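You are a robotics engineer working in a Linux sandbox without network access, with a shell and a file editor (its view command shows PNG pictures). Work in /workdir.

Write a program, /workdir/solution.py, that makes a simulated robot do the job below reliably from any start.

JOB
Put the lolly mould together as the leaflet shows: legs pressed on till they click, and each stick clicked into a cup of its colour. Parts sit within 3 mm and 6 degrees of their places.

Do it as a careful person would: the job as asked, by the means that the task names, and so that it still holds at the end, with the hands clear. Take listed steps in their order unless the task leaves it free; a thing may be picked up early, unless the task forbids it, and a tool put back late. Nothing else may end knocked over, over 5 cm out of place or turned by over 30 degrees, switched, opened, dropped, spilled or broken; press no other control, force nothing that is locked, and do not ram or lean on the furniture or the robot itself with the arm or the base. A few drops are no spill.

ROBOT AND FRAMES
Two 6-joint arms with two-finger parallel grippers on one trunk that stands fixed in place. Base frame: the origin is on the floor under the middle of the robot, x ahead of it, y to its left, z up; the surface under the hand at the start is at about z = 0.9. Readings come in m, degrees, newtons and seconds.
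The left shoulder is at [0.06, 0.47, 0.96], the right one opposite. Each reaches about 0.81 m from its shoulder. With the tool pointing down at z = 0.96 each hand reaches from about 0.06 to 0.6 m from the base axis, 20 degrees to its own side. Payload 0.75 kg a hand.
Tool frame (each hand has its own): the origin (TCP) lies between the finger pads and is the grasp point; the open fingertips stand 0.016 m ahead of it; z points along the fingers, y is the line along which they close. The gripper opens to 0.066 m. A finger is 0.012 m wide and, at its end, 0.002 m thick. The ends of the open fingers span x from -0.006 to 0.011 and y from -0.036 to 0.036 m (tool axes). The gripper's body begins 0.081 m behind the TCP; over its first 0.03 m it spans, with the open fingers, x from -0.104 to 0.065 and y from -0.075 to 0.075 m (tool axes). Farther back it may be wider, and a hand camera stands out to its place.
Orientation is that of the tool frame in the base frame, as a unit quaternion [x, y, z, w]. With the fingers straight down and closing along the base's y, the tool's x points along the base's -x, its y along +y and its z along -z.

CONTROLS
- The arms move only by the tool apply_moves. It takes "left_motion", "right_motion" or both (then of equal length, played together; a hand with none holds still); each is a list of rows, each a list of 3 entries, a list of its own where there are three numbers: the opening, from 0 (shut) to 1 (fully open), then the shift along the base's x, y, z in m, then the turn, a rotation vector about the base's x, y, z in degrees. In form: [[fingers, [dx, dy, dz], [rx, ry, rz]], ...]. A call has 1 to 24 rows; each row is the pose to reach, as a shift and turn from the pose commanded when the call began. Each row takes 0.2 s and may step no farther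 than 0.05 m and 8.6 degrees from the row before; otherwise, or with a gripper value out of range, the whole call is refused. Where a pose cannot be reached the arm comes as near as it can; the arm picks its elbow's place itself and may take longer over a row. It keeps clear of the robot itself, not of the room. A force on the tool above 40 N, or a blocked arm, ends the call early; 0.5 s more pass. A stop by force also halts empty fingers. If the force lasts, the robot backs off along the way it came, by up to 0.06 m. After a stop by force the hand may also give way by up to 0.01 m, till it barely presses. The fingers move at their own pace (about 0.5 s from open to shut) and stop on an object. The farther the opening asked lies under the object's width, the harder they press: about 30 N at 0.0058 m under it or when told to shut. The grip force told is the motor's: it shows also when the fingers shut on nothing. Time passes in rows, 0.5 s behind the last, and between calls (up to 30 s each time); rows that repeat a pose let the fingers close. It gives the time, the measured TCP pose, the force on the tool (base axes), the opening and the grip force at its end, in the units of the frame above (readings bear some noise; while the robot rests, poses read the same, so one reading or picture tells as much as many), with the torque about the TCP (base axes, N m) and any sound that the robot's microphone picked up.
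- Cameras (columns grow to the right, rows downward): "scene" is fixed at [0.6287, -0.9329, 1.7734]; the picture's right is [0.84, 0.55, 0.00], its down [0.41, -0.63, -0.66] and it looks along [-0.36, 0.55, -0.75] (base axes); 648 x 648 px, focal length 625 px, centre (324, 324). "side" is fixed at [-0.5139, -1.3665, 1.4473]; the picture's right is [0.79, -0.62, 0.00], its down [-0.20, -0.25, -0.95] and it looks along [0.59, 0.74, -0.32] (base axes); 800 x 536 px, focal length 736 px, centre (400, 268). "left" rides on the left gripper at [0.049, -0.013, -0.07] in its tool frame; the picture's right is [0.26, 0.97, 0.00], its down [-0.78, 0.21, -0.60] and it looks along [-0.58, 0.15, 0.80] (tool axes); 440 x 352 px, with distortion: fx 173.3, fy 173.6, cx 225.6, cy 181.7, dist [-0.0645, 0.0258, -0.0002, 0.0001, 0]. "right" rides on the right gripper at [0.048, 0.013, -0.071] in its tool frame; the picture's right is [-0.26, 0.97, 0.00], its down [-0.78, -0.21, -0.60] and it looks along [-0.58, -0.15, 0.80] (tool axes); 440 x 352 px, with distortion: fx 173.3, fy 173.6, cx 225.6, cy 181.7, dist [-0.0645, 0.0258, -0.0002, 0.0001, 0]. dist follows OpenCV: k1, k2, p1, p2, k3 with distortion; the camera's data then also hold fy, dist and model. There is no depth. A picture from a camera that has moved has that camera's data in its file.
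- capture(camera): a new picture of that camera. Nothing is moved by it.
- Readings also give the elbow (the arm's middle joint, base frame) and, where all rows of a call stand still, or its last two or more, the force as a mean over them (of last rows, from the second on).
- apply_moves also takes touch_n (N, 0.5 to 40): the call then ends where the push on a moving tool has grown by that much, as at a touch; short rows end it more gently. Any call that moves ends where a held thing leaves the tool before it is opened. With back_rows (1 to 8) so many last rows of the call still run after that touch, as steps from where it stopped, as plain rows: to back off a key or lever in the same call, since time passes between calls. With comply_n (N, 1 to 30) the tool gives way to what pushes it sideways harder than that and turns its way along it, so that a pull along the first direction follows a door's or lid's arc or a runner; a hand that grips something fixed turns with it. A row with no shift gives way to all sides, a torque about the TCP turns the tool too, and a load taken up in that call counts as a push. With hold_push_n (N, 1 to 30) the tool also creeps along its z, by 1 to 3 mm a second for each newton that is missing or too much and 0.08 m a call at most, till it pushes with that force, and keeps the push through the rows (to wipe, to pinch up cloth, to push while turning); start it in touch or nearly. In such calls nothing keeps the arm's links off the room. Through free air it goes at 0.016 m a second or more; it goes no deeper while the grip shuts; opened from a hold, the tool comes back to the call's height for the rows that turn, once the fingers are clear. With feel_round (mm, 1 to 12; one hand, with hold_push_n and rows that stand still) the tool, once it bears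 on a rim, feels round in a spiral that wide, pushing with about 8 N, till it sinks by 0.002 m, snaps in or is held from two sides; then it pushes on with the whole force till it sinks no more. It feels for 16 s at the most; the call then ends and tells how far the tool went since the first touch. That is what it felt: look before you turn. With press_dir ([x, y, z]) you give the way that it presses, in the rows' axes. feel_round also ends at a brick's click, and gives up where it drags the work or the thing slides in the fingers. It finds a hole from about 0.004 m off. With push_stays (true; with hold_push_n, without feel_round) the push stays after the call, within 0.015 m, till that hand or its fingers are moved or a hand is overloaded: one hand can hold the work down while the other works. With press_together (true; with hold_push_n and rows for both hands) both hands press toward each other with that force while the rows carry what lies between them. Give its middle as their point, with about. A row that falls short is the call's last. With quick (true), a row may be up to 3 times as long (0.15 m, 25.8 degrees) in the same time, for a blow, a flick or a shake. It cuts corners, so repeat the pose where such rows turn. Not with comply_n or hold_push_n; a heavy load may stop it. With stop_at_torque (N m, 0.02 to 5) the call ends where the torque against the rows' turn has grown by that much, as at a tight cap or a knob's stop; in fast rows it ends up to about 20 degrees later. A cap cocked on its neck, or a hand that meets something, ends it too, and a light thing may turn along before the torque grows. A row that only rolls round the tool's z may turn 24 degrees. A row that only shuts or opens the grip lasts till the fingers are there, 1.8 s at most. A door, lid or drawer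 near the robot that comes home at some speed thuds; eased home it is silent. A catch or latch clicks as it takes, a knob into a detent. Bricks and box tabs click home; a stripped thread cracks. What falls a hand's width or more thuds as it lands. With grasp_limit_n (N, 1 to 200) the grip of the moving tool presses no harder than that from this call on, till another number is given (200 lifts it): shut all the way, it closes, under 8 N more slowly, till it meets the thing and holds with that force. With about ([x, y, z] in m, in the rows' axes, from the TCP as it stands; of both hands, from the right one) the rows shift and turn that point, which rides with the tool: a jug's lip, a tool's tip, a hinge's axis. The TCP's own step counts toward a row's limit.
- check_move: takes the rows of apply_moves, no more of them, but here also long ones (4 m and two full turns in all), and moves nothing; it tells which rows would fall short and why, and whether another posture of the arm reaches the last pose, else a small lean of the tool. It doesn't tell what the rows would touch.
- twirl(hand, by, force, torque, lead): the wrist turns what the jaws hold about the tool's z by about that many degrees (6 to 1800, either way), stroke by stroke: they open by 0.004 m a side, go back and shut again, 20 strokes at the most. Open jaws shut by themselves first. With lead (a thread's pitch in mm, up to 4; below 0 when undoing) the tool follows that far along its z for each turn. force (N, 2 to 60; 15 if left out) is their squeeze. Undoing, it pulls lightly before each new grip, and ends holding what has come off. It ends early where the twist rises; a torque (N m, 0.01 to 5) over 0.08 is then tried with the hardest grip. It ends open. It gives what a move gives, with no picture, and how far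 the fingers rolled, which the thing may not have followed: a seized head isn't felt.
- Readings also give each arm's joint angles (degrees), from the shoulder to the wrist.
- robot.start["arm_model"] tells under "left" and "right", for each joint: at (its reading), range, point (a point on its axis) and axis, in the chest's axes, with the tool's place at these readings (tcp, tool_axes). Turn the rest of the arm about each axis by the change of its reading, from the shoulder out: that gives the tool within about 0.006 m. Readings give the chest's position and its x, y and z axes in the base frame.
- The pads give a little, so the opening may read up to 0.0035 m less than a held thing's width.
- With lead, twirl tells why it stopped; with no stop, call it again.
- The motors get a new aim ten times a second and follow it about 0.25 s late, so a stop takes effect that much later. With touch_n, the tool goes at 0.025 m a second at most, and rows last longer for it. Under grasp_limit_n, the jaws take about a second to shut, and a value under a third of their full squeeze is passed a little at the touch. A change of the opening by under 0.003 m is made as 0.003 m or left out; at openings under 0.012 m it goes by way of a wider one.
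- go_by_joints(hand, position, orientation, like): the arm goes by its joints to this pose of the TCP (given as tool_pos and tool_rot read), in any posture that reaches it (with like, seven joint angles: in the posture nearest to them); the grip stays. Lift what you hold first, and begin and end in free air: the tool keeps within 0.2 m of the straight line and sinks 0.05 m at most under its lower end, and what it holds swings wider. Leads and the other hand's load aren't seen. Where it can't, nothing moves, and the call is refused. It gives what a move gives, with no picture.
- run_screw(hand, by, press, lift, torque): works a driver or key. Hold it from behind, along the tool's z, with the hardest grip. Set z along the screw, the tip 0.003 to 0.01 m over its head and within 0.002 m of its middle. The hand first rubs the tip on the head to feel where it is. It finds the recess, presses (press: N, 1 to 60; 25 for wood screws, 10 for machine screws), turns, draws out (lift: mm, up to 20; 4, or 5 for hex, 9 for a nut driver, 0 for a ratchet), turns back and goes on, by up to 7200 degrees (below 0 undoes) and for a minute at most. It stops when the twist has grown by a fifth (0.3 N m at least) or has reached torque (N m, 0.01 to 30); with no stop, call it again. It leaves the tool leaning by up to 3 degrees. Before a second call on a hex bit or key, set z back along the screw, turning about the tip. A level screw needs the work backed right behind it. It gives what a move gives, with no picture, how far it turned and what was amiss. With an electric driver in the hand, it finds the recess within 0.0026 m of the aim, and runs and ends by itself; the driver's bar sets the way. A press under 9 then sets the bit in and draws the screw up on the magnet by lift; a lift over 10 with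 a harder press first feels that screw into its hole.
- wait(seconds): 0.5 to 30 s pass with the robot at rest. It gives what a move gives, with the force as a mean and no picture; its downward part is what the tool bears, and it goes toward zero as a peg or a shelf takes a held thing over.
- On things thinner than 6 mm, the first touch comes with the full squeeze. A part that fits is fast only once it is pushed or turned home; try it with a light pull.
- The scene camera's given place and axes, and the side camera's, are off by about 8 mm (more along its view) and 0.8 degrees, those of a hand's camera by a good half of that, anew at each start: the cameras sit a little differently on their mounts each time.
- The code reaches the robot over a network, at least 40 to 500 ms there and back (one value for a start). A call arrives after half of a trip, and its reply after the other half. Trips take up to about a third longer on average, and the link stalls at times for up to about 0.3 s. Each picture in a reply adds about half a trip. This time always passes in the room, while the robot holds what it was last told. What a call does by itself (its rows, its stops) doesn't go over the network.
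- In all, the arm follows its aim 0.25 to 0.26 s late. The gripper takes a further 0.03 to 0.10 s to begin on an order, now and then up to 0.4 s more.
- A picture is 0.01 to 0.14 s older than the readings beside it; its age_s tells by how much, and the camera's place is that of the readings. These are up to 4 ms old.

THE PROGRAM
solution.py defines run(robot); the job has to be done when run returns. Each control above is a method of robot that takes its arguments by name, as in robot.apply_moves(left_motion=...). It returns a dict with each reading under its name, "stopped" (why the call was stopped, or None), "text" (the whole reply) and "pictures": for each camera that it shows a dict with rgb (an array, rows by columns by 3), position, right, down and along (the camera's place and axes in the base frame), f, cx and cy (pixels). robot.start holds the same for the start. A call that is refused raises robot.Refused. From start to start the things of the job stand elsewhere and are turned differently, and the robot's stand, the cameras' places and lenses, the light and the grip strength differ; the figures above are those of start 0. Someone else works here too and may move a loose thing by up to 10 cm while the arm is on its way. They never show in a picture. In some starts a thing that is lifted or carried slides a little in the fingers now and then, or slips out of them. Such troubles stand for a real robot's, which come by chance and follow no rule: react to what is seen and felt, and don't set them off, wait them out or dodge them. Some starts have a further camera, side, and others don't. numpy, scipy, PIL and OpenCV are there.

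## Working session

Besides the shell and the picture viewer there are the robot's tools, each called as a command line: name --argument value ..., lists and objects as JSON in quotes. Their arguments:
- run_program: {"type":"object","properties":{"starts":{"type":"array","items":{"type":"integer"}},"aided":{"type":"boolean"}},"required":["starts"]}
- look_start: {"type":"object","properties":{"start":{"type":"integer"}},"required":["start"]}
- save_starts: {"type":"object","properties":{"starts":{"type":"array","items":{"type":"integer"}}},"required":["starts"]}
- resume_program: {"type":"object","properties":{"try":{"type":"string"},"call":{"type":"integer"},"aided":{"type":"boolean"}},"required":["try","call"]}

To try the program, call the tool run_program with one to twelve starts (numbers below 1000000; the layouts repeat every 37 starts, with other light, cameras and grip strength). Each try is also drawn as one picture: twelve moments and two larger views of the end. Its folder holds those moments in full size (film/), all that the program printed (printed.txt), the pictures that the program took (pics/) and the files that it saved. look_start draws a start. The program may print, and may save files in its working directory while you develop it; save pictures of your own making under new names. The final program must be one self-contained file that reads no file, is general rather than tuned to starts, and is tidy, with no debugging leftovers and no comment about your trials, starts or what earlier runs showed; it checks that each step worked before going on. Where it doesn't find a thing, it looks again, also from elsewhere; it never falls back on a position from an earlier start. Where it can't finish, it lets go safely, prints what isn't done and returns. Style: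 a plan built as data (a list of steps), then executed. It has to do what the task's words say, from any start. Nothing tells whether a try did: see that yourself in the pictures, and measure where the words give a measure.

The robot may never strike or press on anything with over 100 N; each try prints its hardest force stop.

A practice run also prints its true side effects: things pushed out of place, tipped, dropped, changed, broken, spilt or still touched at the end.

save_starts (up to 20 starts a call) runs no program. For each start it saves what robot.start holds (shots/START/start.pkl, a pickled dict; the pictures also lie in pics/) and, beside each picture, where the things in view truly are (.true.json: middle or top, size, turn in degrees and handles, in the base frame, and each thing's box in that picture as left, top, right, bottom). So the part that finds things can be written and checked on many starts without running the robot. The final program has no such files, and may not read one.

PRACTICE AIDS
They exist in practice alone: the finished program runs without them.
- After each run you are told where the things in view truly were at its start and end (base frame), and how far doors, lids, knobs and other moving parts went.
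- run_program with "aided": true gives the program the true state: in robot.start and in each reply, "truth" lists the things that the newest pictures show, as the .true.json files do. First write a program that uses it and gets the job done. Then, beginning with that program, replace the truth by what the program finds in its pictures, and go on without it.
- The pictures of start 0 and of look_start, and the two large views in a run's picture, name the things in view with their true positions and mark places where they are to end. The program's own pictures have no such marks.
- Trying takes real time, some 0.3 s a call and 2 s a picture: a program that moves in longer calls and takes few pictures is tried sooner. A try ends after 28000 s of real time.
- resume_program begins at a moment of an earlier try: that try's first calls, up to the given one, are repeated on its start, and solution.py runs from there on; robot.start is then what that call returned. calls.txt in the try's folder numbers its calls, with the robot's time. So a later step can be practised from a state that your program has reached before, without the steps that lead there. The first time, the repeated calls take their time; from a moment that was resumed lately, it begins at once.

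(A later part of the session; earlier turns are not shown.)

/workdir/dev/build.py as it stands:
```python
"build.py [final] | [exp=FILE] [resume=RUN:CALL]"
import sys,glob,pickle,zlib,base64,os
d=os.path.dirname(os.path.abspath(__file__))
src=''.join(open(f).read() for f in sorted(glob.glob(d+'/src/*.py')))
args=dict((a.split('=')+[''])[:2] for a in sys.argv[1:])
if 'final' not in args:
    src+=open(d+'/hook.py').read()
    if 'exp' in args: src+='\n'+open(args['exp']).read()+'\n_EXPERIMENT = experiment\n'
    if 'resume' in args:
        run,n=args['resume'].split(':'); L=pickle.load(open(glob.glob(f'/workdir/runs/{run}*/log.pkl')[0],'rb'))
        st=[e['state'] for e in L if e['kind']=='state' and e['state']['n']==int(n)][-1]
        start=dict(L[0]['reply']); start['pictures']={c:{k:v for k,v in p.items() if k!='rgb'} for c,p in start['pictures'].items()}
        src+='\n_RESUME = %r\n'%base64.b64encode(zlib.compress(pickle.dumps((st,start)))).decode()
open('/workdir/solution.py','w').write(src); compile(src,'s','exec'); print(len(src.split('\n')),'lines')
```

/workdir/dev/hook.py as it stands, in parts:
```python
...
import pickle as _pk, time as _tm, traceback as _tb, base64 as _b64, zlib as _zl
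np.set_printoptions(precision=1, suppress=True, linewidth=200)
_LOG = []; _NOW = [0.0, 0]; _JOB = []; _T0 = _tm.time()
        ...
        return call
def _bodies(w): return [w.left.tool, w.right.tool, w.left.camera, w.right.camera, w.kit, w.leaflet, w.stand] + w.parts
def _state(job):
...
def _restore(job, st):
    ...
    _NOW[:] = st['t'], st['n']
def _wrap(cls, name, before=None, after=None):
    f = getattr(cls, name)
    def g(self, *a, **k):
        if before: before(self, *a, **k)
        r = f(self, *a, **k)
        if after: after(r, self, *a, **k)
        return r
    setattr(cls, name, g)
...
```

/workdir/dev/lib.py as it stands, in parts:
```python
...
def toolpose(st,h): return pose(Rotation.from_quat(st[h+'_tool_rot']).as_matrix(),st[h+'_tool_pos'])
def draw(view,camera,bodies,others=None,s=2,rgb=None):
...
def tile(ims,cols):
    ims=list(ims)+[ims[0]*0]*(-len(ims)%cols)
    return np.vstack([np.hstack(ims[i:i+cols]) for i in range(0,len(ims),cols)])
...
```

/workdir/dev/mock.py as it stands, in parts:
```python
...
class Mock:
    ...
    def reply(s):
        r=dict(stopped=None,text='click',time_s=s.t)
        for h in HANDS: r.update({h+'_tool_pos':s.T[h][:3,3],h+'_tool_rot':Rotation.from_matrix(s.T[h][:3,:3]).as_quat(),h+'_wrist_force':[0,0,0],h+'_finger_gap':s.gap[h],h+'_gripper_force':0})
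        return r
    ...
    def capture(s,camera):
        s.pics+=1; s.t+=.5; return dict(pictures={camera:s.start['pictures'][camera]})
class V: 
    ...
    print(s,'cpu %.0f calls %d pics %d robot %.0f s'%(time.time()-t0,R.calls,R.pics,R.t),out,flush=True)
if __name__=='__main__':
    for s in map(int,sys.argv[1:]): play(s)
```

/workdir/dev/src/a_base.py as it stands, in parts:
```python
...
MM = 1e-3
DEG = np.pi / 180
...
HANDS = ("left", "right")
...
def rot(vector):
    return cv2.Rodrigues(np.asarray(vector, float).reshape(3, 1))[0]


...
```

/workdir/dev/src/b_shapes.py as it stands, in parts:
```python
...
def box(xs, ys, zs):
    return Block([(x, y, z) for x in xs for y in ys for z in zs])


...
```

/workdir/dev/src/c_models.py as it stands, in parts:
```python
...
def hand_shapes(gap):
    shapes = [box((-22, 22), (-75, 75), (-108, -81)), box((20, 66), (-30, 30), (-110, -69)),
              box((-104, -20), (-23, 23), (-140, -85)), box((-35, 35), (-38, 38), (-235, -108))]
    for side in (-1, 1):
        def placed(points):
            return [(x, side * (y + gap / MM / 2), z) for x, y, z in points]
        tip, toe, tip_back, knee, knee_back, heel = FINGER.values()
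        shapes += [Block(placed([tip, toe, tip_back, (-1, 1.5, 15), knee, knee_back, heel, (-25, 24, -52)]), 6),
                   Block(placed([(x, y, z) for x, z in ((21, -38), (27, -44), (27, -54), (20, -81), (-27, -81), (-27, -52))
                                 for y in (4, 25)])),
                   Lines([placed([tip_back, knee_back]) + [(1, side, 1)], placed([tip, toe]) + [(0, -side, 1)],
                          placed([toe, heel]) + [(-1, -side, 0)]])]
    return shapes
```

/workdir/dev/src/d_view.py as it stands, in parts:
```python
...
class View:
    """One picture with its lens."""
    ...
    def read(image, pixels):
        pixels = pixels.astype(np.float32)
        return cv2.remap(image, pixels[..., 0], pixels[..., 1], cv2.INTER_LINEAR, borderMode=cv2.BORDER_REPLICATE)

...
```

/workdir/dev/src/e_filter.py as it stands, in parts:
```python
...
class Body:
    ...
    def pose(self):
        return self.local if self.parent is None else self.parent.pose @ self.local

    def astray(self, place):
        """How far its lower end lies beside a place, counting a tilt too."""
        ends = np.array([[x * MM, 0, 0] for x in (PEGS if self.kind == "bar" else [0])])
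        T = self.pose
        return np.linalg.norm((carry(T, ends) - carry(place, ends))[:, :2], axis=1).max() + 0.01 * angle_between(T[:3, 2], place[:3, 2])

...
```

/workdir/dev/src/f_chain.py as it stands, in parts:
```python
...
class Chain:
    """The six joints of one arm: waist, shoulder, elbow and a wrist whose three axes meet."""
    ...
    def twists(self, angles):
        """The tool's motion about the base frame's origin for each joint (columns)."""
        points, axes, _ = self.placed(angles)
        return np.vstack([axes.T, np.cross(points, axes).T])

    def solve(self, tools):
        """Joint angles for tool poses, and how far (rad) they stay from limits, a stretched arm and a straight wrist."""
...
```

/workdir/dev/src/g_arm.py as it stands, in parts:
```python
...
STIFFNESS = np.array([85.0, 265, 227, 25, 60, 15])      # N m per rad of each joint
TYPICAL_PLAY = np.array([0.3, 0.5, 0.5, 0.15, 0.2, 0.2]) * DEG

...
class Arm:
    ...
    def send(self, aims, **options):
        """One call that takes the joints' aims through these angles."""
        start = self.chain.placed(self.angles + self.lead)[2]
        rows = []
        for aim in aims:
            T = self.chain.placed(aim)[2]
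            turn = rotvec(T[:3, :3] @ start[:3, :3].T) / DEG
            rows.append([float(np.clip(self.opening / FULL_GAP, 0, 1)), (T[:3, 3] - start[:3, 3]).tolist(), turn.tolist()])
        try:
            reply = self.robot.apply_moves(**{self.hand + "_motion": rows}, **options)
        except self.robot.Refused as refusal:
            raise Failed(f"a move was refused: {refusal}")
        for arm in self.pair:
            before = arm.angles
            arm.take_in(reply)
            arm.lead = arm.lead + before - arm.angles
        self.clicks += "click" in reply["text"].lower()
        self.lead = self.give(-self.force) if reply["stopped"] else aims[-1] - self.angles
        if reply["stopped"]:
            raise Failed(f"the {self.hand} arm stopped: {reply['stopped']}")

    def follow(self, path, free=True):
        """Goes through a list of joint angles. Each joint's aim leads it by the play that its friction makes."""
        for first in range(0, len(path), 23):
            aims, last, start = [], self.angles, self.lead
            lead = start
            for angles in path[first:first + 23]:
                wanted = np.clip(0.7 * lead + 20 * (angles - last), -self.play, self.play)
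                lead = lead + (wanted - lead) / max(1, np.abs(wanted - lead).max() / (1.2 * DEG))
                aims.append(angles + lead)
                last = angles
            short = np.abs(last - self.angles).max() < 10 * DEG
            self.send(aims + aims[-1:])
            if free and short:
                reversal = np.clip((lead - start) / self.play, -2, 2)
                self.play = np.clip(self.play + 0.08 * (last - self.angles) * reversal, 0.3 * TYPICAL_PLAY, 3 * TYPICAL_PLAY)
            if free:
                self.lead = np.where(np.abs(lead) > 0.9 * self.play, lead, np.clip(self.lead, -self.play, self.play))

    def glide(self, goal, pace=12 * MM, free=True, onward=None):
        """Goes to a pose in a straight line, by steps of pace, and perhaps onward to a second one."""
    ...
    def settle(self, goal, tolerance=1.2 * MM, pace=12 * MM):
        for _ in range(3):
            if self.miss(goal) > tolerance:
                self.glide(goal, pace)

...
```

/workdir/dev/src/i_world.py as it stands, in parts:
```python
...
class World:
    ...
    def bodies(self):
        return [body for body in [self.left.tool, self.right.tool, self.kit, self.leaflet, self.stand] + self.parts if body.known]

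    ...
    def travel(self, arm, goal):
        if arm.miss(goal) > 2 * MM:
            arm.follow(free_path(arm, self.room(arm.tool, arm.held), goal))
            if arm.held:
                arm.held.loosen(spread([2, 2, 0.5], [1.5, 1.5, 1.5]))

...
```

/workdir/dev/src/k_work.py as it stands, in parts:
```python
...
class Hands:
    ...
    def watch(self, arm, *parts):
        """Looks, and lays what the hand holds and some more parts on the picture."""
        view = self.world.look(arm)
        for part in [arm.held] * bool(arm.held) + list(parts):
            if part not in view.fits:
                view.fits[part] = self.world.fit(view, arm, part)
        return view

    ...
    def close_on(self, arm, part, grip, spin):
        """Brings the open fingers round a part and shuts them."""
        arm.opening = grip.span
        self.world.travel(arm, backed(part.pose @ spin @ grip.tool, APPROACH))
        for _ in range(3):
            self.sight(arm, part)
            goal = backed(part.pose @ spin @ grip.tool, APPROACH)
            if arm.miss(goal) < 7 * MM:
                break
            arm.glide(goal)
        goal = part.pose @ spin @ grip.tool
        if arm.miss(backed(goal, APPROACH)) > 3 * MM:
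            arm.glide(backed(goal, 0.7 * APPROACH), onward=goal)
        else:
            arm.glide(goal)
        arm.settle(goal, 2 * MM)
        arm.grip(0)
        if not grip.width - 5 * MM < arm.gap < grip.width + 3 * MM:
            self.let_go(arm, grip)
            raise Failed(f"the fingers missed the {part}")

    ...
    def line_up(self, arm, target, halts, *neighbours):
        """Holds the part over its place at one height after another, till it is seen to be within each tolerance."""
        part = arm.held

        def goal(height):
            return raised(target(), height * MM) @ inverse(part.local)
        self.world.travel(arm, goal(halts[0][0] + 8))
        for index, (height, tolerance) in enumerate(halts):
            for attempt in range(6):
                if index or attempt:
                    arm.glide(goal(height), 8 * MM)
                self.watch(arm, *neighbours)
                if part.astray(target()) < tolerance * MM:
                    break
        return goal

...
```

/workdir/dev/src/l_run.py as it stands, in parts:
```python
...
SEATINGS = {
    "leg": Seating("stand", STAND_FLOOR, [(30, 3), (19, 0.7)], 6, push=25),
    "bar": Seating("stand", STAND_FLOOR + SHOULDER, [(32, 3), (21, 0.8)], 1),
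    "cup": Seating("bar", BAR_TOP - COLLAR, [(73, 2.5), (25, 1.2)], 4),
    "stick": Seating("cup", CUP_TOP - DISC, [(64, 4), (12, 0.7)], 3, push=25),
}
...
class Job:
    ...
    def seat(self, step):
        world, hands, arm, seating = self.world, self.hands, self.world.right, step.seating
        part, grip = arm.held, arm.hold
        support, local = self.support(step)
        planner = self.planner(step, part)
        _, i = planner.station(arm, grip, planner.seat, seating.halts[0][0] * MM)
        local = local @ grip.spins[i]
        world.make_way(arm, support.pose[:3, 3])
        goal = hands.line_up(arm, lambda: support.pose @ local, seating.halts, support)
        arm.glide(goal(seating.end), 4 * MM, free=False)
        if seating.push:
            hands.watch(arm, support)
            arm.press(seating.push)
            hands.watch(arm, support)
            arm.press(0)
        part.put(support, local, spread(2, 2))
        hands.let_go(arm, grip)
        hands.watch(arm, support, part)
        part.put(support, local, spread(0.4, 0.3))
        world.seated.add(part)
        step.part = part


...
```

```bash
cd /workdir; cat runs/004_start5/trace.txt | cut -c1-200 | grep -v missing
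```

```text
   3     5  inspect left [370. 170. 900.] 
   3     5    search bar True [349.8 270.1 914. ]
   3     5    search pink cup False 
   3     5    search yellow cup False 
   3     5    search yellow stick False 
   3     5    search teal cup False 
   3     5    search teal cup False 
   5    14  inspect right [ 409.1 -139.4  900. ] bar 1.00/45 kit 0.97/32
   5    14    search stand True [ 416.8 -164.3  900. ]
   5    14    search yellow cup False 
   5    14    search yellow stick True [ 321.5 -118.7  935. ]
   5    14    search teal cup True [299.3  85.6 900.3]
   7    22  inspect left [425.7 210.4 930. ] kit 0.83/322 bar 1.00/250 stand 0.65/26
   7    22 FETCH leg at 146 mm real 44
   7    22  take right leg lean 32 w 18 [352.   80.2 906. ]
  10    29    watch r kit 0.98/53/1.4 bar 0.98/41/0.6 stand 0.87/30/1.8 leg 0.91/78/1.9 err [-1.   0.4 -0.6] [ 2.4 -1.2  1. ] 
  11    32    glide r miss [-0.5  0.5 -1.5] [ 0.2 -0.4 -0. ] F [ -5.2 -10.1  -1.4]
  12    33    glide r miss [ 1.6 -1.7 -0.9] [-0.   0.2  0. ] F [-5.9 -9.5 -2.5]
  13    35    glide r miss [-1.2  0.1  0.2] [-0.3 -0.1  0. ] F [ -5.2 -11.3  -3. ]
  14    36    grip r gap 16.3 F [-4.3 -8.2 -0.3]
  15    38    glide r miss [ 0.3  0.8 -0.1] [ 0.2 -0.  -0. ] F [-5.  -7.8 -3.1]
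  15    38 SEAT leg at 146 mm
  17    44    watch r stand 0.94/65/1.3 leg 0.86/74/0.8 err [ 0.2  1.3 -0.3] [ 2.3 -3.3  4.6]  held [ 0.2 -1.3 -0.1] [0.2 0.  1.9]
  17    44    astray 7.2 [ 4.4 -5.2 43.8]
  18    46    glide r miss [-1.2  1.3  1. ] [ 0.2 -0.1 -0.4] F [-0.5  1.6  2.8]
  19    46    watch r stand 1.00/68/1.0 leg 0.85/74/0.6 err [ 0.2  1.5 -0.4] [ 2.6 -3.4  4.8]  held [ 0.2 -1.2 -0.1] [ 0.  -0.1  2.3]
  19    46    astray 1.7 [-1.   1.4 30.2]
  20    48    glide r miss [-0.5 -1.4 -1. ] [0.1 0.5 0.2] F [0.4 0.3 2.5]
  21    48    watch r stand 1.00/67/1.7 leg 0.85/74/0.3 err [ 0.1  1.5 -0.2] [ 1.9 -3.3  4.6]  held [ 0.2 -1.2 -0.1] [ 0.1 -0.   2.2]
  21    48    astray 1.4 [-0.2 -1.3 18.6]
  22    50    glide r miss [-0.4 -0.8 -0.5] [-0.3 -0.  -0.3] F [ 1.1 -0.6  1.9]
  23    50    watch r stand 0.99/67/0.5 leg 0.85/74/0.2 err [ 0.1  1.4 -0.3] [ 1.9 -3.5  4.6]  held [ 0.2 -1.3 -0.1] [0.2 0.  2. ]
  23    50    astray 1.6 [-0.4 -1.4 18.5]
  24    52    glide r miss [0.7 1.9 0.4] [0.3 0.  0.3] F [-5.2 -3.5 -2.8]
  25    52    watch r stand 0.99/72/0.5 leg 0.79/75/0.2 err [ 0.   1.4 -0.3] [ 1.8 -3.3  4.6]  held [ 0.2 -1.4 -0.1] [0.2 0.  1.9]
  25    52    astray 2.6 [ 0.8  2.5 19.5]
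  26    54    glide r miss [ 0.3 -0.1  0.7] [-0.2 -0.2  0.1] F [5.8 5.  0.6]
  27    54    watch r stand 0.99/69/1.0 leg 0.84/75/0.0 err [-0.   1.3 -0.3] [ 1.7 -3.6  4.6]  held [ 0.2 -1.4 -0.1] [0.2 0.  1.9]
  27    54    astray 0.9 [ 0.4 -0.8 19.8]
  28    56    glide r miss [-0.8 -1.5 -2.2] [-0.5  0.2 -0.2] F [-4.2 -3.9 -1.5]
  29    56    watch r stand 1.00/68/0.9 leg 0.83/75/0.1 err [-0.1  1.3 -0.3] [ 1.6 -3.4  4.7]  held [ 0.2 -1.4 -0.1] [0.3 0.  1.9]
  29    56    astray 2.2 [-0.8 -2.  16.8]
  30    58    glide r miss [0.  0.9 1.2] [ 0.5 -0.2  0. ] F [-0.8  0.5 -4.6]
  31    58    watch r stand 1.00/71/0.4 leg 0.80/75/0.1 err [-0.2  1.3 -0.2] [ 1.9 -3.4  4.8]  held [ 0.2 -1.4 -0.1] [0.3 0.  1.9]
  31    58    astray 1.9 [ 0.4  1.7 19.9]
  32    61    glide r miss [ 0.2 -0.2  0.5] [-0.  -0.1 -0. ] F [0.4 0.9 3.3]
  33    61    watch r stand 1.00/70/1.3 leg 0.89/75/0.3 err [-0.   1.2 -0.3] [ 1.5 -3.7  5. ]  held [ 0.2 -1.4 -0.1] [0.2 0.  1.9]
  34    64    REPLY None ['heard: snap']
  34    64    press (25,) F [-0.2 -1.7 16.5] pos [ 405.6 -307.2  986.4]
  35    64    watch r stand 0.96/76/6.2! leg 0.66/62/0.4 err [-0.   1.3 -0.3] [ 1.5 -3.6  4.9]  held [ 0.2 -1.4 -0.1] [0.3 0.1 1.8]
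  36    67    press (0,) F [ 0.3  1.  -0.7] pos [ 405.4 -307.2  986.7]
  37    69    grip r gap 32.3 F [ 0.9  1.4 -1.7]
  38    71    glide r miss [1.8 0.6 0.5] [-0.   0.1  0.1] F [ 0.5 -0.6 -3. ]
  39    71    watch r stand 0.96/77/3.6 leg 0.90/78/0.9 err [-0.2  0.7 -1.2] [-0.4 -1.8  4.6] 
  39    71 END real 162
```

```bash
cd /workdir/dev; cat > show.py <<'E'
"show.py RUN n1 n2 ... : overlays of the estimate after these capture calls"
from lib import *
import sys
exec(open(_here+'/hook.py').read().split('def _wrap')[0].replace('np.set_printoptions','#')) if False else None
_here=os.path.dirname(os.path.abspath(__file__))
def load(run): return pickle.load(open(glob.glob(f'/workdir/runs/{run}*/log.pkl')[0],'rb'))
_h=open(_here+'/hook.py').read(); _NOW=[0,0]
exec(_h[_h.index('def _bodies'):_h.index('def _wrap')])
class Fake:
    class Refused(Exception): pass
    def __init__(s,d): s.start=d
def job_at(L,n,first=False):
    sts=[e['state'] for e in L if e['kind']=='state' and e['state']['n']>=n]; sts=[s for s in sts if s['n']==sts[0]['n']]
    job=Job(Fake(L[0]['reply'])); _restore(job,sts[0 if first else -1]); return job
def call(L,n): return next(e for e in L if e.get('n')==n)
def overlay(L,n,s=2,crop=None,bare=False):
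    e=call(L,n); h=e['kw']['camera']; p=e['reply']['pictures'][h]; W=job_at(L,n,True).world; arm=W.arms[HANDS.index(h)]
    B=[] if bare else [b for b in W.bodies() if b.drawn and b.kind!='tool']
    im=draw(View(p),arm.camera,B,W.bodies(),s=s,rgb=p['rgb'])
    if crop: im=im[int(crop[1]*s):int(crop[3]*s),int(crop[0]*s):int(crop[2]*s)].copy()
    cv2.putText(im,str(n),(4,16),0,.55,(255,255,255),2); return im
if __name__=='__main__':
    kw=dict(a.split('=') for a in sys.argv[2:] if '=' in a); L=load(sys.argv[1])
    ims=[overlay(L,int(n),float(kw.get('s',1.6)),eval(kw.get('crop','None')),'bare' in kw) for n in sys.argv[2:] if '=' not in n]
    cv2.imwrite('/workdir/v/a.png',tile(ims,int(kw.get('c',2))))
E
sed -i '/if False else None/d' show.py; python3 show.py 004_start0 14 22 36 42
```

```text
(no output)
```

View /workdir/v/a.png

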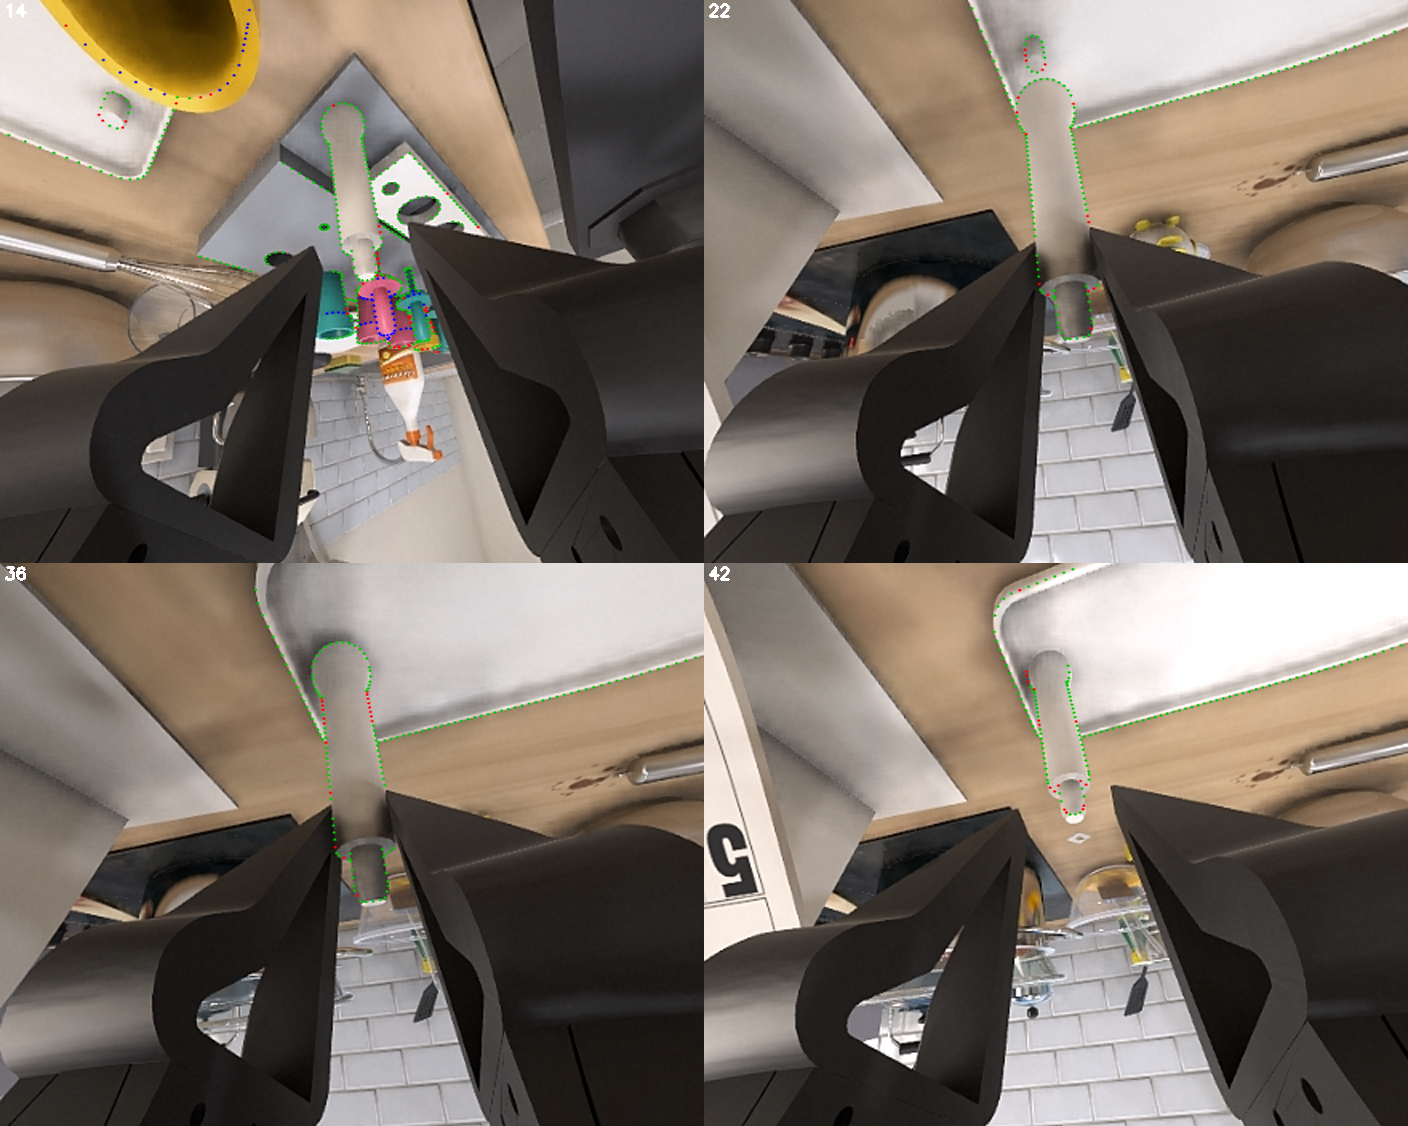

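```bash
cd /workdir/dev; cat > t_ctl.py <<'E'
from show import *
def series(run,h='right'):
    L=load(run); st=L[0]['reply']; ch=Chain(st['arm_model'][h],pose(np.array(st['chest axes']).T,st['chest position']))
    C=toolpose(st,h); out=[]; q0=ch.solve(C)[0]; c0=q0
    for e in L:
        if e['kind']!='apply_moves' or h+'_motion' not in e['kw']: continue
        g,d,rv=e['kw'][h+'_motion'][-1]; C=pose(rot(np.array(rv)*DEG)@C[:3,:3],C[:3,3]+d)
        T=toolpose(e['reply'],h); q=ch.solve(T)[0]; c=ch.solve(C)[0]; F=np.array(e['reply'][h+'_wrist_force']); M=np.array(e['reply'][h+'_ft_torque'])
        tau=ch.twists(q).T@np.r_[np.cross(T[:3,3],F)+M,F]
        out.append(dict(n=e['n'],dc=c-c0,dq=q-q0,lead=c-q,tau=tau,q=q,F=F,M=M,rq=np.array(e['reply'][h+'_joint angles'])[[0,1,3,4,5,6]])); q0,c0=q,c
    return out
if __name__=='__main__':
  np.set_printoptions(precision=2,suppress=True,linewidth=200,floatmode='fixed',sign='+')
  for run in sys.argv[1:]:
    for o in series(run)[2:]:
        print('%3d'%o['n'],'dc',o['dc']/DEG,'dq',o['dq']/DEG,'lead',o['lead']/DEG,'tau',o['tau'][:3])
E
python3 t_ctl.py 004_start0 004_start5
```

```text
 10 dc [ +9.97  +6.04  +0.88  +2.03  -5.54 +11.28] dq [+10.36  +5.92  +0.64  +1.42  -5.57 +11.53] lead [+0.15 +0.48 +0.25 -0.06 -0.10 +0.26] tau [-0.05 -0.63 -0.14]
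 13 dc [ +9.89  -7.54 +28.65  +3.40 -51.46 -52.79] dq [ +9.23  -6.42 +28.80  +5.13 -50.71 -54.12] lead [+0.80 -0.64 +0.10 -1.79 -0.86 +1.58] tau [-0.42 +0.15 -1.97]
 15 dc [+0.16 +6.63 -1.32 -1.49 -6.82 +1.96] dq [+0.08 +5.59 -0.69 -0.92 -6.61 +1.32] lead [+0.88 +0.40 -0.53 -2.36 -1.07 +2.21] tau [-0.14 -0.01 +1.61]
 16 dc [+0.13 +0.06 +1.27 -0.65 -0.21 +0.73] dq [+0.10 -0.02 +0.77 -0.47 -0.70 +0.16] lead [+0.92 +0.48 -0.04 -2.53 -0.58 +2.78] tau [-0.85 -1.16 -1.27]
 17 dc [+0.03 +0.09 -1.30 +0.44 +0.87 +0.12] dq [+0.18 +0.06 -0.30 -0.16 +0.55 +0.94] lead [+0.77 +0.51 -1.04 -1.93 -0.26 +1.95] tau [-0.27 +0.89 +2.25]
 18 dc [-0.75 +0.01 -0.16 +0.30 -0.52 -1.24] dq [-0.13 -0.03 -0.34 -0.02 -0.01 -0.70] lead [+0.15 +0.55 -0.86 -1.61 -0.76 +1.41] tau [-0.20 +0.34 +2.05]
 19 dc [+0.00 +0.00 +0.00 +0.00 +0.00 +0.00] dq [-0.32 +0.05 -0.08 +0.88 -0.11 -0.77] lead [+0.47 +0.50 -0.77 -2.49 -0.66 +2.18] tau [+0.24 +0.19 +1.51]
 20 dc [-0.03 -2.17 -3.87 +0.51 +5.26 -0.29] dq [+0.09 -0.87 -3.65 -0.06 +4.84 +0.18] lead [+0.35 -0.80 -0.99 -1.92 -0.23 +1.71] tau [+0.68 +2.14 +1.16]
 21 dc [-42.75 -32.84 +35.05 -12.78  -0.15 +22.69] dq [-43.34 -33.86 +33.62 -12.27  +0.31 +21.32] lead [+0.95 +0.22 +0.43 -2.44 -0.69 +3.08] tau [+0.04 -0.24 -1.98]
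 23 dc [-0.37 +3.61 +2.28 -0.15 -2.88 +0.72] dq [-0.05 +2.43 +2.62 -0.51 -2.77 +1.10] lead [+0.63 +1.40 +0.09 -2.08 -0.81 +2.70] tau [+0.15 -0.71 -0.74]
 25 dc [-0.33 -0.31 -1.01 +0.59 -0.21 -0.80] dq [-0.24 +0.13 -0.38 +0.38 -0.23 -0.21] lead [+0.54 +0.96 -0.54 -1.86 -0.78 +2.11] tau [+0.08 +0.57 +1.81]
 27 dc [+0.00 -0.93 +1.02 -0.48 +0.46 -0.04] dq [-0.31 -0.35 +0.21 +0.23 +0.09 -0.44] lead [+0.85 +0.38 +0.26 -2.57 -0.41 +2.52] tau [+0.58 +0.27 -1.46]
 29 dc [+0.89 +1.28 -0.44 -0.43 -0.41 +0.97] dq [+0.63 +0.59 -0.03 -0.67 +0.08 +0.89] lead [+1.12 +1.06 -0.15 -2.33 -0.91 +2.60] tau [-0.32 -0.12 +0.55]
 31 dc [-0.88 -1.41 -0.22 +0.67 -0.18 -0.87] dq [-0.63 -0.60 -0.05 +0.83 -0.05 -0.99] lead [+0.86 +0.25 -0.32 -2.49 -1.05 +2.72] tau [+0.29 +1.09 +0.82]
 33 dc [+0.82 +1.16 +0.57 -0.72 +0.56 +0.89] dq [+0.55 +0.07 +0.17 -1.26 -0.03 +1.01] lead [+1.13 +1.34 +0.08 -1.95 -0.45 +2.61] tau [-0.28 -0.50 -0.98]
 35 dc [-0.69 +1.10 +1.56 +0.34 -2.97 +0.31] dq [-0.33 +1.18 +1.59 +0.43 -2.86 +0.19] lead [+0.77 +1.26 +0.05 -2.04 -0.56 +2.73] tau [-0.28 -0.54 -0.67]
 37 dc [+0.16 +1.47 +1.97 +1.48 +2.14 -0.25] dq [+0.01 +0.41 +0.48 +0.62 +1.18 +0.20] lead [+0.93 +2.32 +1.54 -1.19 +0.41 +2.28] tau [-0.25 -5.66 -8.32]
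 39 dc [+0.01 -1.42 -1.87 -0.68 -1.08 +0.31] dq [-0.06 -0.04 -0.03 +0.32 -0.02 -0.13] lead [+1.00 +0.94 -0.31 -2.18 -0.65 +2.71] tau [-0.05 +0.62 +0.53]
 40 dc [+0.00 +0.00 +0.00 +0.00 +0.00 +0.00] dq [+0.03 -0.01 +0.01 -0.02 +0.01 +0.04] lead [+0.97 +0.95 -0.32 -2.17 -0.66 +2.67] tau [-0.32 -0.21 +0.70]
 41 dc [+1.63 -7.04 -2.88 +1.13 +9.32 -0.72] dq [+1.12 -6.43 -2.68 +1.09 +8.99 -0.29] lead [+1.49 +0.35 -0.52 -2.13 -0.32 +2.25] tau [+0.00 +0.94 +0.90]
  9 dc [ +7.44 +23.27  -9.99 +17.54 -32.43 -46.18] dq [ +7.36 +23.77 -10.45 +18.32 -30.69 -46.45] lead [+0.95 -0.01 -0.16 -1.99 -1.98 +1.27] tau [+0.21 +1.65 +3.45]
 11 dc [+1.71 +6.05 -2.94 -2.77 -3.70 +2.06] dq [+1.87 +5.86 -2.27 -2.50 -4.67 +1.51] lead [+0.79 +0.19 -0.83 -2.25 -1.01 +1.82] tau [-0.00 +0.70 +2.85]
 12 dc [-0.75 +0.18 -0.73 +0.55 +1.33 -0.52] dq [-0.44 +0.13 -0.48 +0.57 +0.92 -0.48] lead [+0.48 +0.24 -1.08 -2.27 -0.59 +1.78] tau [+0.38 +1.15 +3.01]
 13 dc [+0.84 +0.09 -0.29 -0.54 +0.07 +0.75] dq [+0.48 +0.12 -0.49 -0.69 +0.44 +0.68] lead [+0.85 +0.21 -0.87 -2.12 -0.96 +1.85] tau [-0.35 +1.45 +3.45]
 14 dc [+0.00 +0.00 -0.00 -0.00 +0.00 +0.00] dq [+0.03 -0.03 +0.07 -0.06 -0.14 +0.04] lead [+0.82 +0.24 -0.94 -2.06 -0.81 +1.81] tau [+0.04 -0.12 +1.81]
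 15 dc [-0.17 -0.54 -5.16 -0.45 +5.12 +0.72] dq [-0.02 -0.07 -5.14 -0.39 +5.00 +0.88] lead [+0.67 -0.23 -0.96 -2.12 -0.70 +1.65] tau [+0.52 +1.31 +2.62]
 16 dc [-22.68 -39.99 +55.93 -38.01  +1.63 +81.40] dq [-22.28 -40.73 +55.21 -39.43  +0.61 +81.46] lead [+0.28 +0.50 -0.24 -0.70 +0.32 +1.59] tau [+0.47 +0.35 -1.59]
 18 dc [-0.82 +1.07 +1.91 +2.48 -2.91 -0.92] dq [-0.51 -0.02 +1.84 +2.33 -2.59 -0.05] lead [-0.03 +1.60 -0.17 -0.55 -0.00 +0.72] tau [+0.58 -0.99 -1.10]
 20 dc [-0.12 +0.51 +1.78 -1.10 -2.18 +1.47] dq [-0.52 +0.39 +1.93 -0.29 -2.29 +0.11] lead [+0.37 +1.72 -0.32 -1.35 +0.11 +2.08] tau [+0.01 -0.79 -0.88]
 22 dc [+0.97 +0.08 -0.08 -0.73 +0.55 +0.97] dq [+0.69 +0.16 +0.05 -1.16 +0.47 +1.54] lead [+0.65 +1.64 -0.45 -0.92 +0.20 +1.51] tau [-0.33 -0.74 -0.84]
 24 dc [-0.61 +0.03 -1.11 +0.89 -0.50 -1.27] dq [-0.20 +0.16 -0.49 +0.91 -0.34 -0.99] lead [+0.24 +1.50 -1.07 -0.94 +0.04 +1.23] tau [-0.48 +0.76 +2.59]
 26 dc [-0.04 -1.13 +1.21 -0.54 +0.49 +0.93] dq [+0.04 -0.15 +0.23 -0.59 +0.23 +0.41] lead [+0.16 +0.51 -0.09 -0.89 +0.30 +1.76] tau [+0.93 +0.14 -2.18]
 28 dc [-0.08 +1.20 -1.10 +0.58 +0.08 -0.70] dq [-0.02 +0.33 +0.10 +0.02 +0.29 +0.23] lead [+0.10 +1.39 -1.30 -0.33 +0.09 +0.82] tau [-0.69 +0.39 +2.09]
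 30 dc [-0.03 -1.12 -0.34 +0.36 -0.30 -0.38] dq [-0.04 -0.33 -0.28 +0.54 -0.36 -0.33] lead [+0.11 +0.60 -1.36 -0.51 +0.15 +0.77] tau [+0.24 +1.72 +1.70]
 32 dc [-0.05 +1.95 +2.62 -1.15 -1.74 +1.93] dq [-0.07 +0.94 +1.66 -1.06 -1.86 +1.40] lead [+0.12 +1.62 -0.40 -0.61 +0.26 +1.30] tau [+0.28 -1.15 -1.30]
 34 dc [+0.18 +1.54 +1.66 +4.57 +1.01 -0.28] dq [-0.32 +0.25 +0.45 +2.77 +0.73 -0.04] lead [+0.62 +2.90 +0.81 +1.19 +0.55 +1.07] tau [-0.45 -6.54 -5.63]
 36 dc [-0.31 -1.80 -1.71 -1.79 -0.26 +0.01] dq [-0.02 -0.02 -0.08 +0.15 +0.13 -0.15] lead [+0.33 +1.12 -0.82 -0.76 +0.16 +1.22] tau [+0.26 +0.39 +0.11]
 37 dc [+0.00 -0.00 +0.00 +0.00 -0.00 +0.00] dq [-0.01 +0.01 -0.03 +0.01 +0.01 -0.02] lead [+0.34 +1.11 -0.79 -0.77 +0.14 +1.24] tau [+0.29 +0.75 +0.21]
 38 dc [+3.28 -4.88 -3.72 +1.62 +8.25 -1.39] dq [+2.94 -4.10 -3.61 +1.45 +8.15 -1.23] lead [+0.67 +0.34 -0.90 -0.60 +0.24 +1.08] tau [-0.29 +0.99 +0.95]
```

```bash
cd /workdir/dev; python3 - <<'E'
p='src/g_arm.py'; s=open(p).read()
s=s.replace("np.array([0.3, 0.5, 0.5, 0.15, 0.2, 0.2])","np.array([0.17, 0.42, 0.42, 0.12, 0.2, 0.2])")
s=s.replace('''            if free and short:
                reversal = np.clip((lead - start) / self.play, -2, 2)
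                self.play = np.clip(self.play + 0.08 * (last - self.angles) * reversal, 0.3 * TYPICAL_PLAY, 3 * TYPICAL_PLAY)
''','').replace("            short = np.abs(last - self.angles).max() < 10 * DEG\n","")
s=s.replace('''self.clicks += "click" in reply["text"].lower()''','''self.clicks += any(sound in reply["text"] for sound in ("snap", "click"))''')
open(p,'w').write(s)
p='src/c_models.py'; s=open(p).read()
s=s.replace('''    shapes = [box((-22, 22), (-75, 75), (-108, -81)), box((20, 66), (-30, 30), (-110, -69)),
              box((-104, -20), (-23, 23), (-140, -85)), box((-35, 35), (-38, 38), (-235, -108))]''','''    shapes = [box((-25, 25), (-79, 79), (-110, -78)), box((20, 69), (-33, 33), (-112, -66)),
              box((-108, -20), (-27, 27), (-142, -81)), box((-38, 38), (-41, 41), (-235, -108))]''')
open(p,'w').write(s)
p='src/k_work.py'; s=open(p).read()
s=s.replace('''        self.world.travel(arm, goal(halts[0][0] + 8))
        for index, (height, tolerance) in enumerate(halts):
            for attempt in range(6):
                if index or attempt:
                    arm.glide(goal(height), 8 * MM)
                self.watch(arm, *neighbours)
                if part.astray(target()) < tolerance * MM:
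                    break
        return goal''','''        self.world.travel(arm, goal(halts[0][0] + 5))
        for index, (height, tolerance) in enumerate(halts):
            if index:
                arm.glide(goal(height), 8 * MM)
            self.watch(arm, *neighbours)
            for attempt in range(6):
                if part.astray(target()) < tolerance * MM * (1 + attempt / 6):
                    break
                arm.glide(goal(height), 8 * MM)
        return goal''')
s=s.replace("arm.settle(goal, 2 * MM)","arm.settle(goal, 2.8 * MM)")
open(p,'w').write(s)
p='src/l_run.py'; s=open(p).read()
s=s.replace("[(30, 3), (19, 0.7)]","[(32, 8), (19, 1.2)]").replace("[(32, 3), (21, 0.8)]","[(34, 8), (21, 1.3)]").replace("[(73, 2.5), (25, 1.2)]","[(73, 3), (25, 1.8)]").replace("[(64, 4), (12, 0.7)]","[(64, 6), (12, 1.2)]")
s=s.replace('''        if seating.push:
            hands.watch(arm, support)
''','''        hands.watch(arm, support)
        if seating.push:
''')
open(p,'w').write(s)
E
python3 mock.py 0; python3 build.py
```

```text
0 cpu 33 calls 230 pics 99 robot 525 s []
1677 lines
```

run_program --starts '[0,5]' --aided true

```text
start 0: the program ran to its end; ended at 667 s after 313 calls; force stops 1, the hardest at 40 N; side effects: none; picture: runs/005_start0/film.png
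truly, at the start (base frame, m): mould stand middle [0.38, -0.247, 0.908], turned 93.0 degrees; holder bar middle [0.297, 0.175, 0.919], turned -88.0 degrees; lolly cup middle [0.417, 0.21, 0.943], turned -88.0 degrees; lolly cup middle [0.284, -0.1, 0.939], turned 20.0 degrees; lolly cup middle [0.412, 0.33, 0.943], turned -88.0 degrees; lolly cup middle [0.419, 0.15, 0.943], turned -88.0 degrees; lolly cup middle [0.414, 0.27, 0.943], turned -88.0 degrees; lolly cup middle [0.421, 0.09, 0.943], turned -88.0 degrees; stand leg middle [0.287, 0.366, 0.955], turned -88.0 degrees; stand leg middle [0.302, -0.016, 0.955], turned -88.0 degrees; lolly stick middle [0.362, 0.088, 0.951], turned -88.0 degrees; lolly stick middle [0.354, 0.268, 0.951], turned -88.0 degrees; lolly stick middle [0.359, 0.148, 0.951], turned -88.0 degrees; lolly stick middle [0.352, 0.327, 0.951], turned -88.0 degrees; lolly stick middle [0.269, -0.215, 0.92], turned 123.0 degrees; lolly stick middle [0.357, 0.208, 0.951], turned -88.0 degrees
truly, at the end (base frame, m): mould stand middle [0.376, -0.247, 0.908], turned 92.0 degrees; holder bar middle [0.381, -0.246, 0.999], turned 94.0 degrees; lolly cup middle [0.382, -0.269, 0.98], turned -86.0 degrees; lolly cup middle [0.375, -0.181, 0.976], turned 13.0 degrees; lolly cup middle [0.388, -0.357, 0.985], turned 139.0 degrees; lolly cup middle [0.372, -0.138, 0.974], turned -85.0 degrees; lolly cup middle [0.385, -0.312, 0.983], turned -70.0 degrees; lolly cup middle [0.379, -0.224, 0.978], turned -116.0 degrees; stand leg middle [0.37, -0.101, 0.953], turned -118.0 degrees; stand leg middle [0.382, -0.392, 0.953], turned -147.0 degrees; lolly stick middle [0.374, -0.136, 1.008], turned -100.0 degrees; lolly stick middle [0.354, 0.268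, 0.951], turned -88.0 degrees; lolly stick middle [0.359, 0.148, 0.951], turned -88.0 degrees; lolly stick middle [0.352, 0.327, 0.951], turned -88.0 degrees; lolly stick middle [0.268, -0.215, 0.92], turned 125.0 degrees; lolly stick middle [0.356, 0.208, 0.951], turned -88.0 degrees
^^^^^^^^^^^^^^^^^
  File "solution.py", line 1430, in close_on
    arm.grip(0)
    ~~~~~~~~^^^
  File "solution.py", line 1630, in g
    r = f(self, *a, **k)
  File "solution.py", line 865, in grip
    self.send([self.angles + self.lead] * 4)
    ~~~~~~~~~^^^^^^^^^^^^^^^^^^^^^^^^^^^^^^^
  File "solution.py", line 823, in send
    raise Failed(f"the {self.hand} arm stopped: {reply['stopped']}")
<run_path>.Failed: the right arm stopped: stopped in row 1 (right hand): the force on the tool passed its limit at 40 N (the readings are from after the stop); the commanded pose is now the measured one

calls 313 robot s 667.0 real s 1624

start 5: the program ran to its end; ended at 956 s after 487 calls; force stops 0; side effects: none; picture: runs/005_start5/film.png
truly, at the start (base frame, m): mould stand middle [0.416, -0.168, 0.908], turned -90.0 degrees; holder bar middle [0.356, 0.27, 0.919], turned -90.0 degrees; lolly cup middle [0.477, 0.3, 0.943], turned -90.0 degrees; lolly cup middle [0.477, 0.12, 0.943], turned -90.0 degrees; lolly cup middle [0.477, 0.42, 0.943], turned -90.0 degrees; lolly cup middle [0.477, 0.24, 0.943], turned -90.0 degrees; lolly cup middle [0.477, 0.36, 0.943], turned -90.0 degrees; lolly cup middle [0.299, 0.084, 0.939], turned -3.0 degrees; stand leg middle [0.353, 0.461, 0.955], turned -90.0 degrees; stand leg middle [0.353, 0.079, 0.955], turned -90.0 degrees; lolly stick middle [0.417, 0.18, 0.951], turned -90.0 degrees; lolly stick middle [0.417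, 0.36, 0.951], turned -90.0 degrees; lolly stick middle [0.417, 0.24, 0.951], turned -90.0 degrees; lolly stick middle [0.417, 0.42, 0.951], turned -90.0 degrees; lolly stick middle [0.321, -0.074, 0.92], turned 133.0 degrees; lolly stick middle [0.417, 0.3, 0.951], turned -90.0 degrees
truly, at the end (base frame, m): mould stand middle [0.413, -0.165, 0.908], turned -91.0 degrees; holder bar middle [0.445, -0.17, 0.92], turned -79.0 degrees; lolly cup middle [0.355, -0.158, 0.924], turned -72.0 degrees; lolly cup middle [0.367, -0.228, 0.927], turned -78.0 degrees; lolly cup middle [0.433, -0.083, 0.94], turned -149.0 degrees; lolly cup middle [0.338, -0.279, 0.922], turned 72.0 degrees; lolly cup middle [0.475, -0.082, 0.915], turned 170.0 degrees; lolly cup middle [0.408, -0.185, 0.933], turned -23.0 degrees; stand leg middle [0.526, -0.038, 0.91], turned 147.0 degrees; stand leg middle [0.411, -0.311, 0.953], turned 179.0 degrees; lolly stick middle [0.415, -0.287, 0.924], turned -124.0 degrees; lolly stick middle [0.482, 0.048, 0.921], turned 55.0 degrees; lolly stick middle [0.417, -0.223, 0.936], turned -159.0 degrees; lolly stick middle [0.393, -0.121, 0.923], turned 29.0 degrees; lolly stick middle [0.331, -0.233, 0.92], turned 104.0 degrees; lolly stick middle [0.406, 0.02, 0.921], turned 172.0 degrees
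calls 487 robot s 955.7 real s 2209
```

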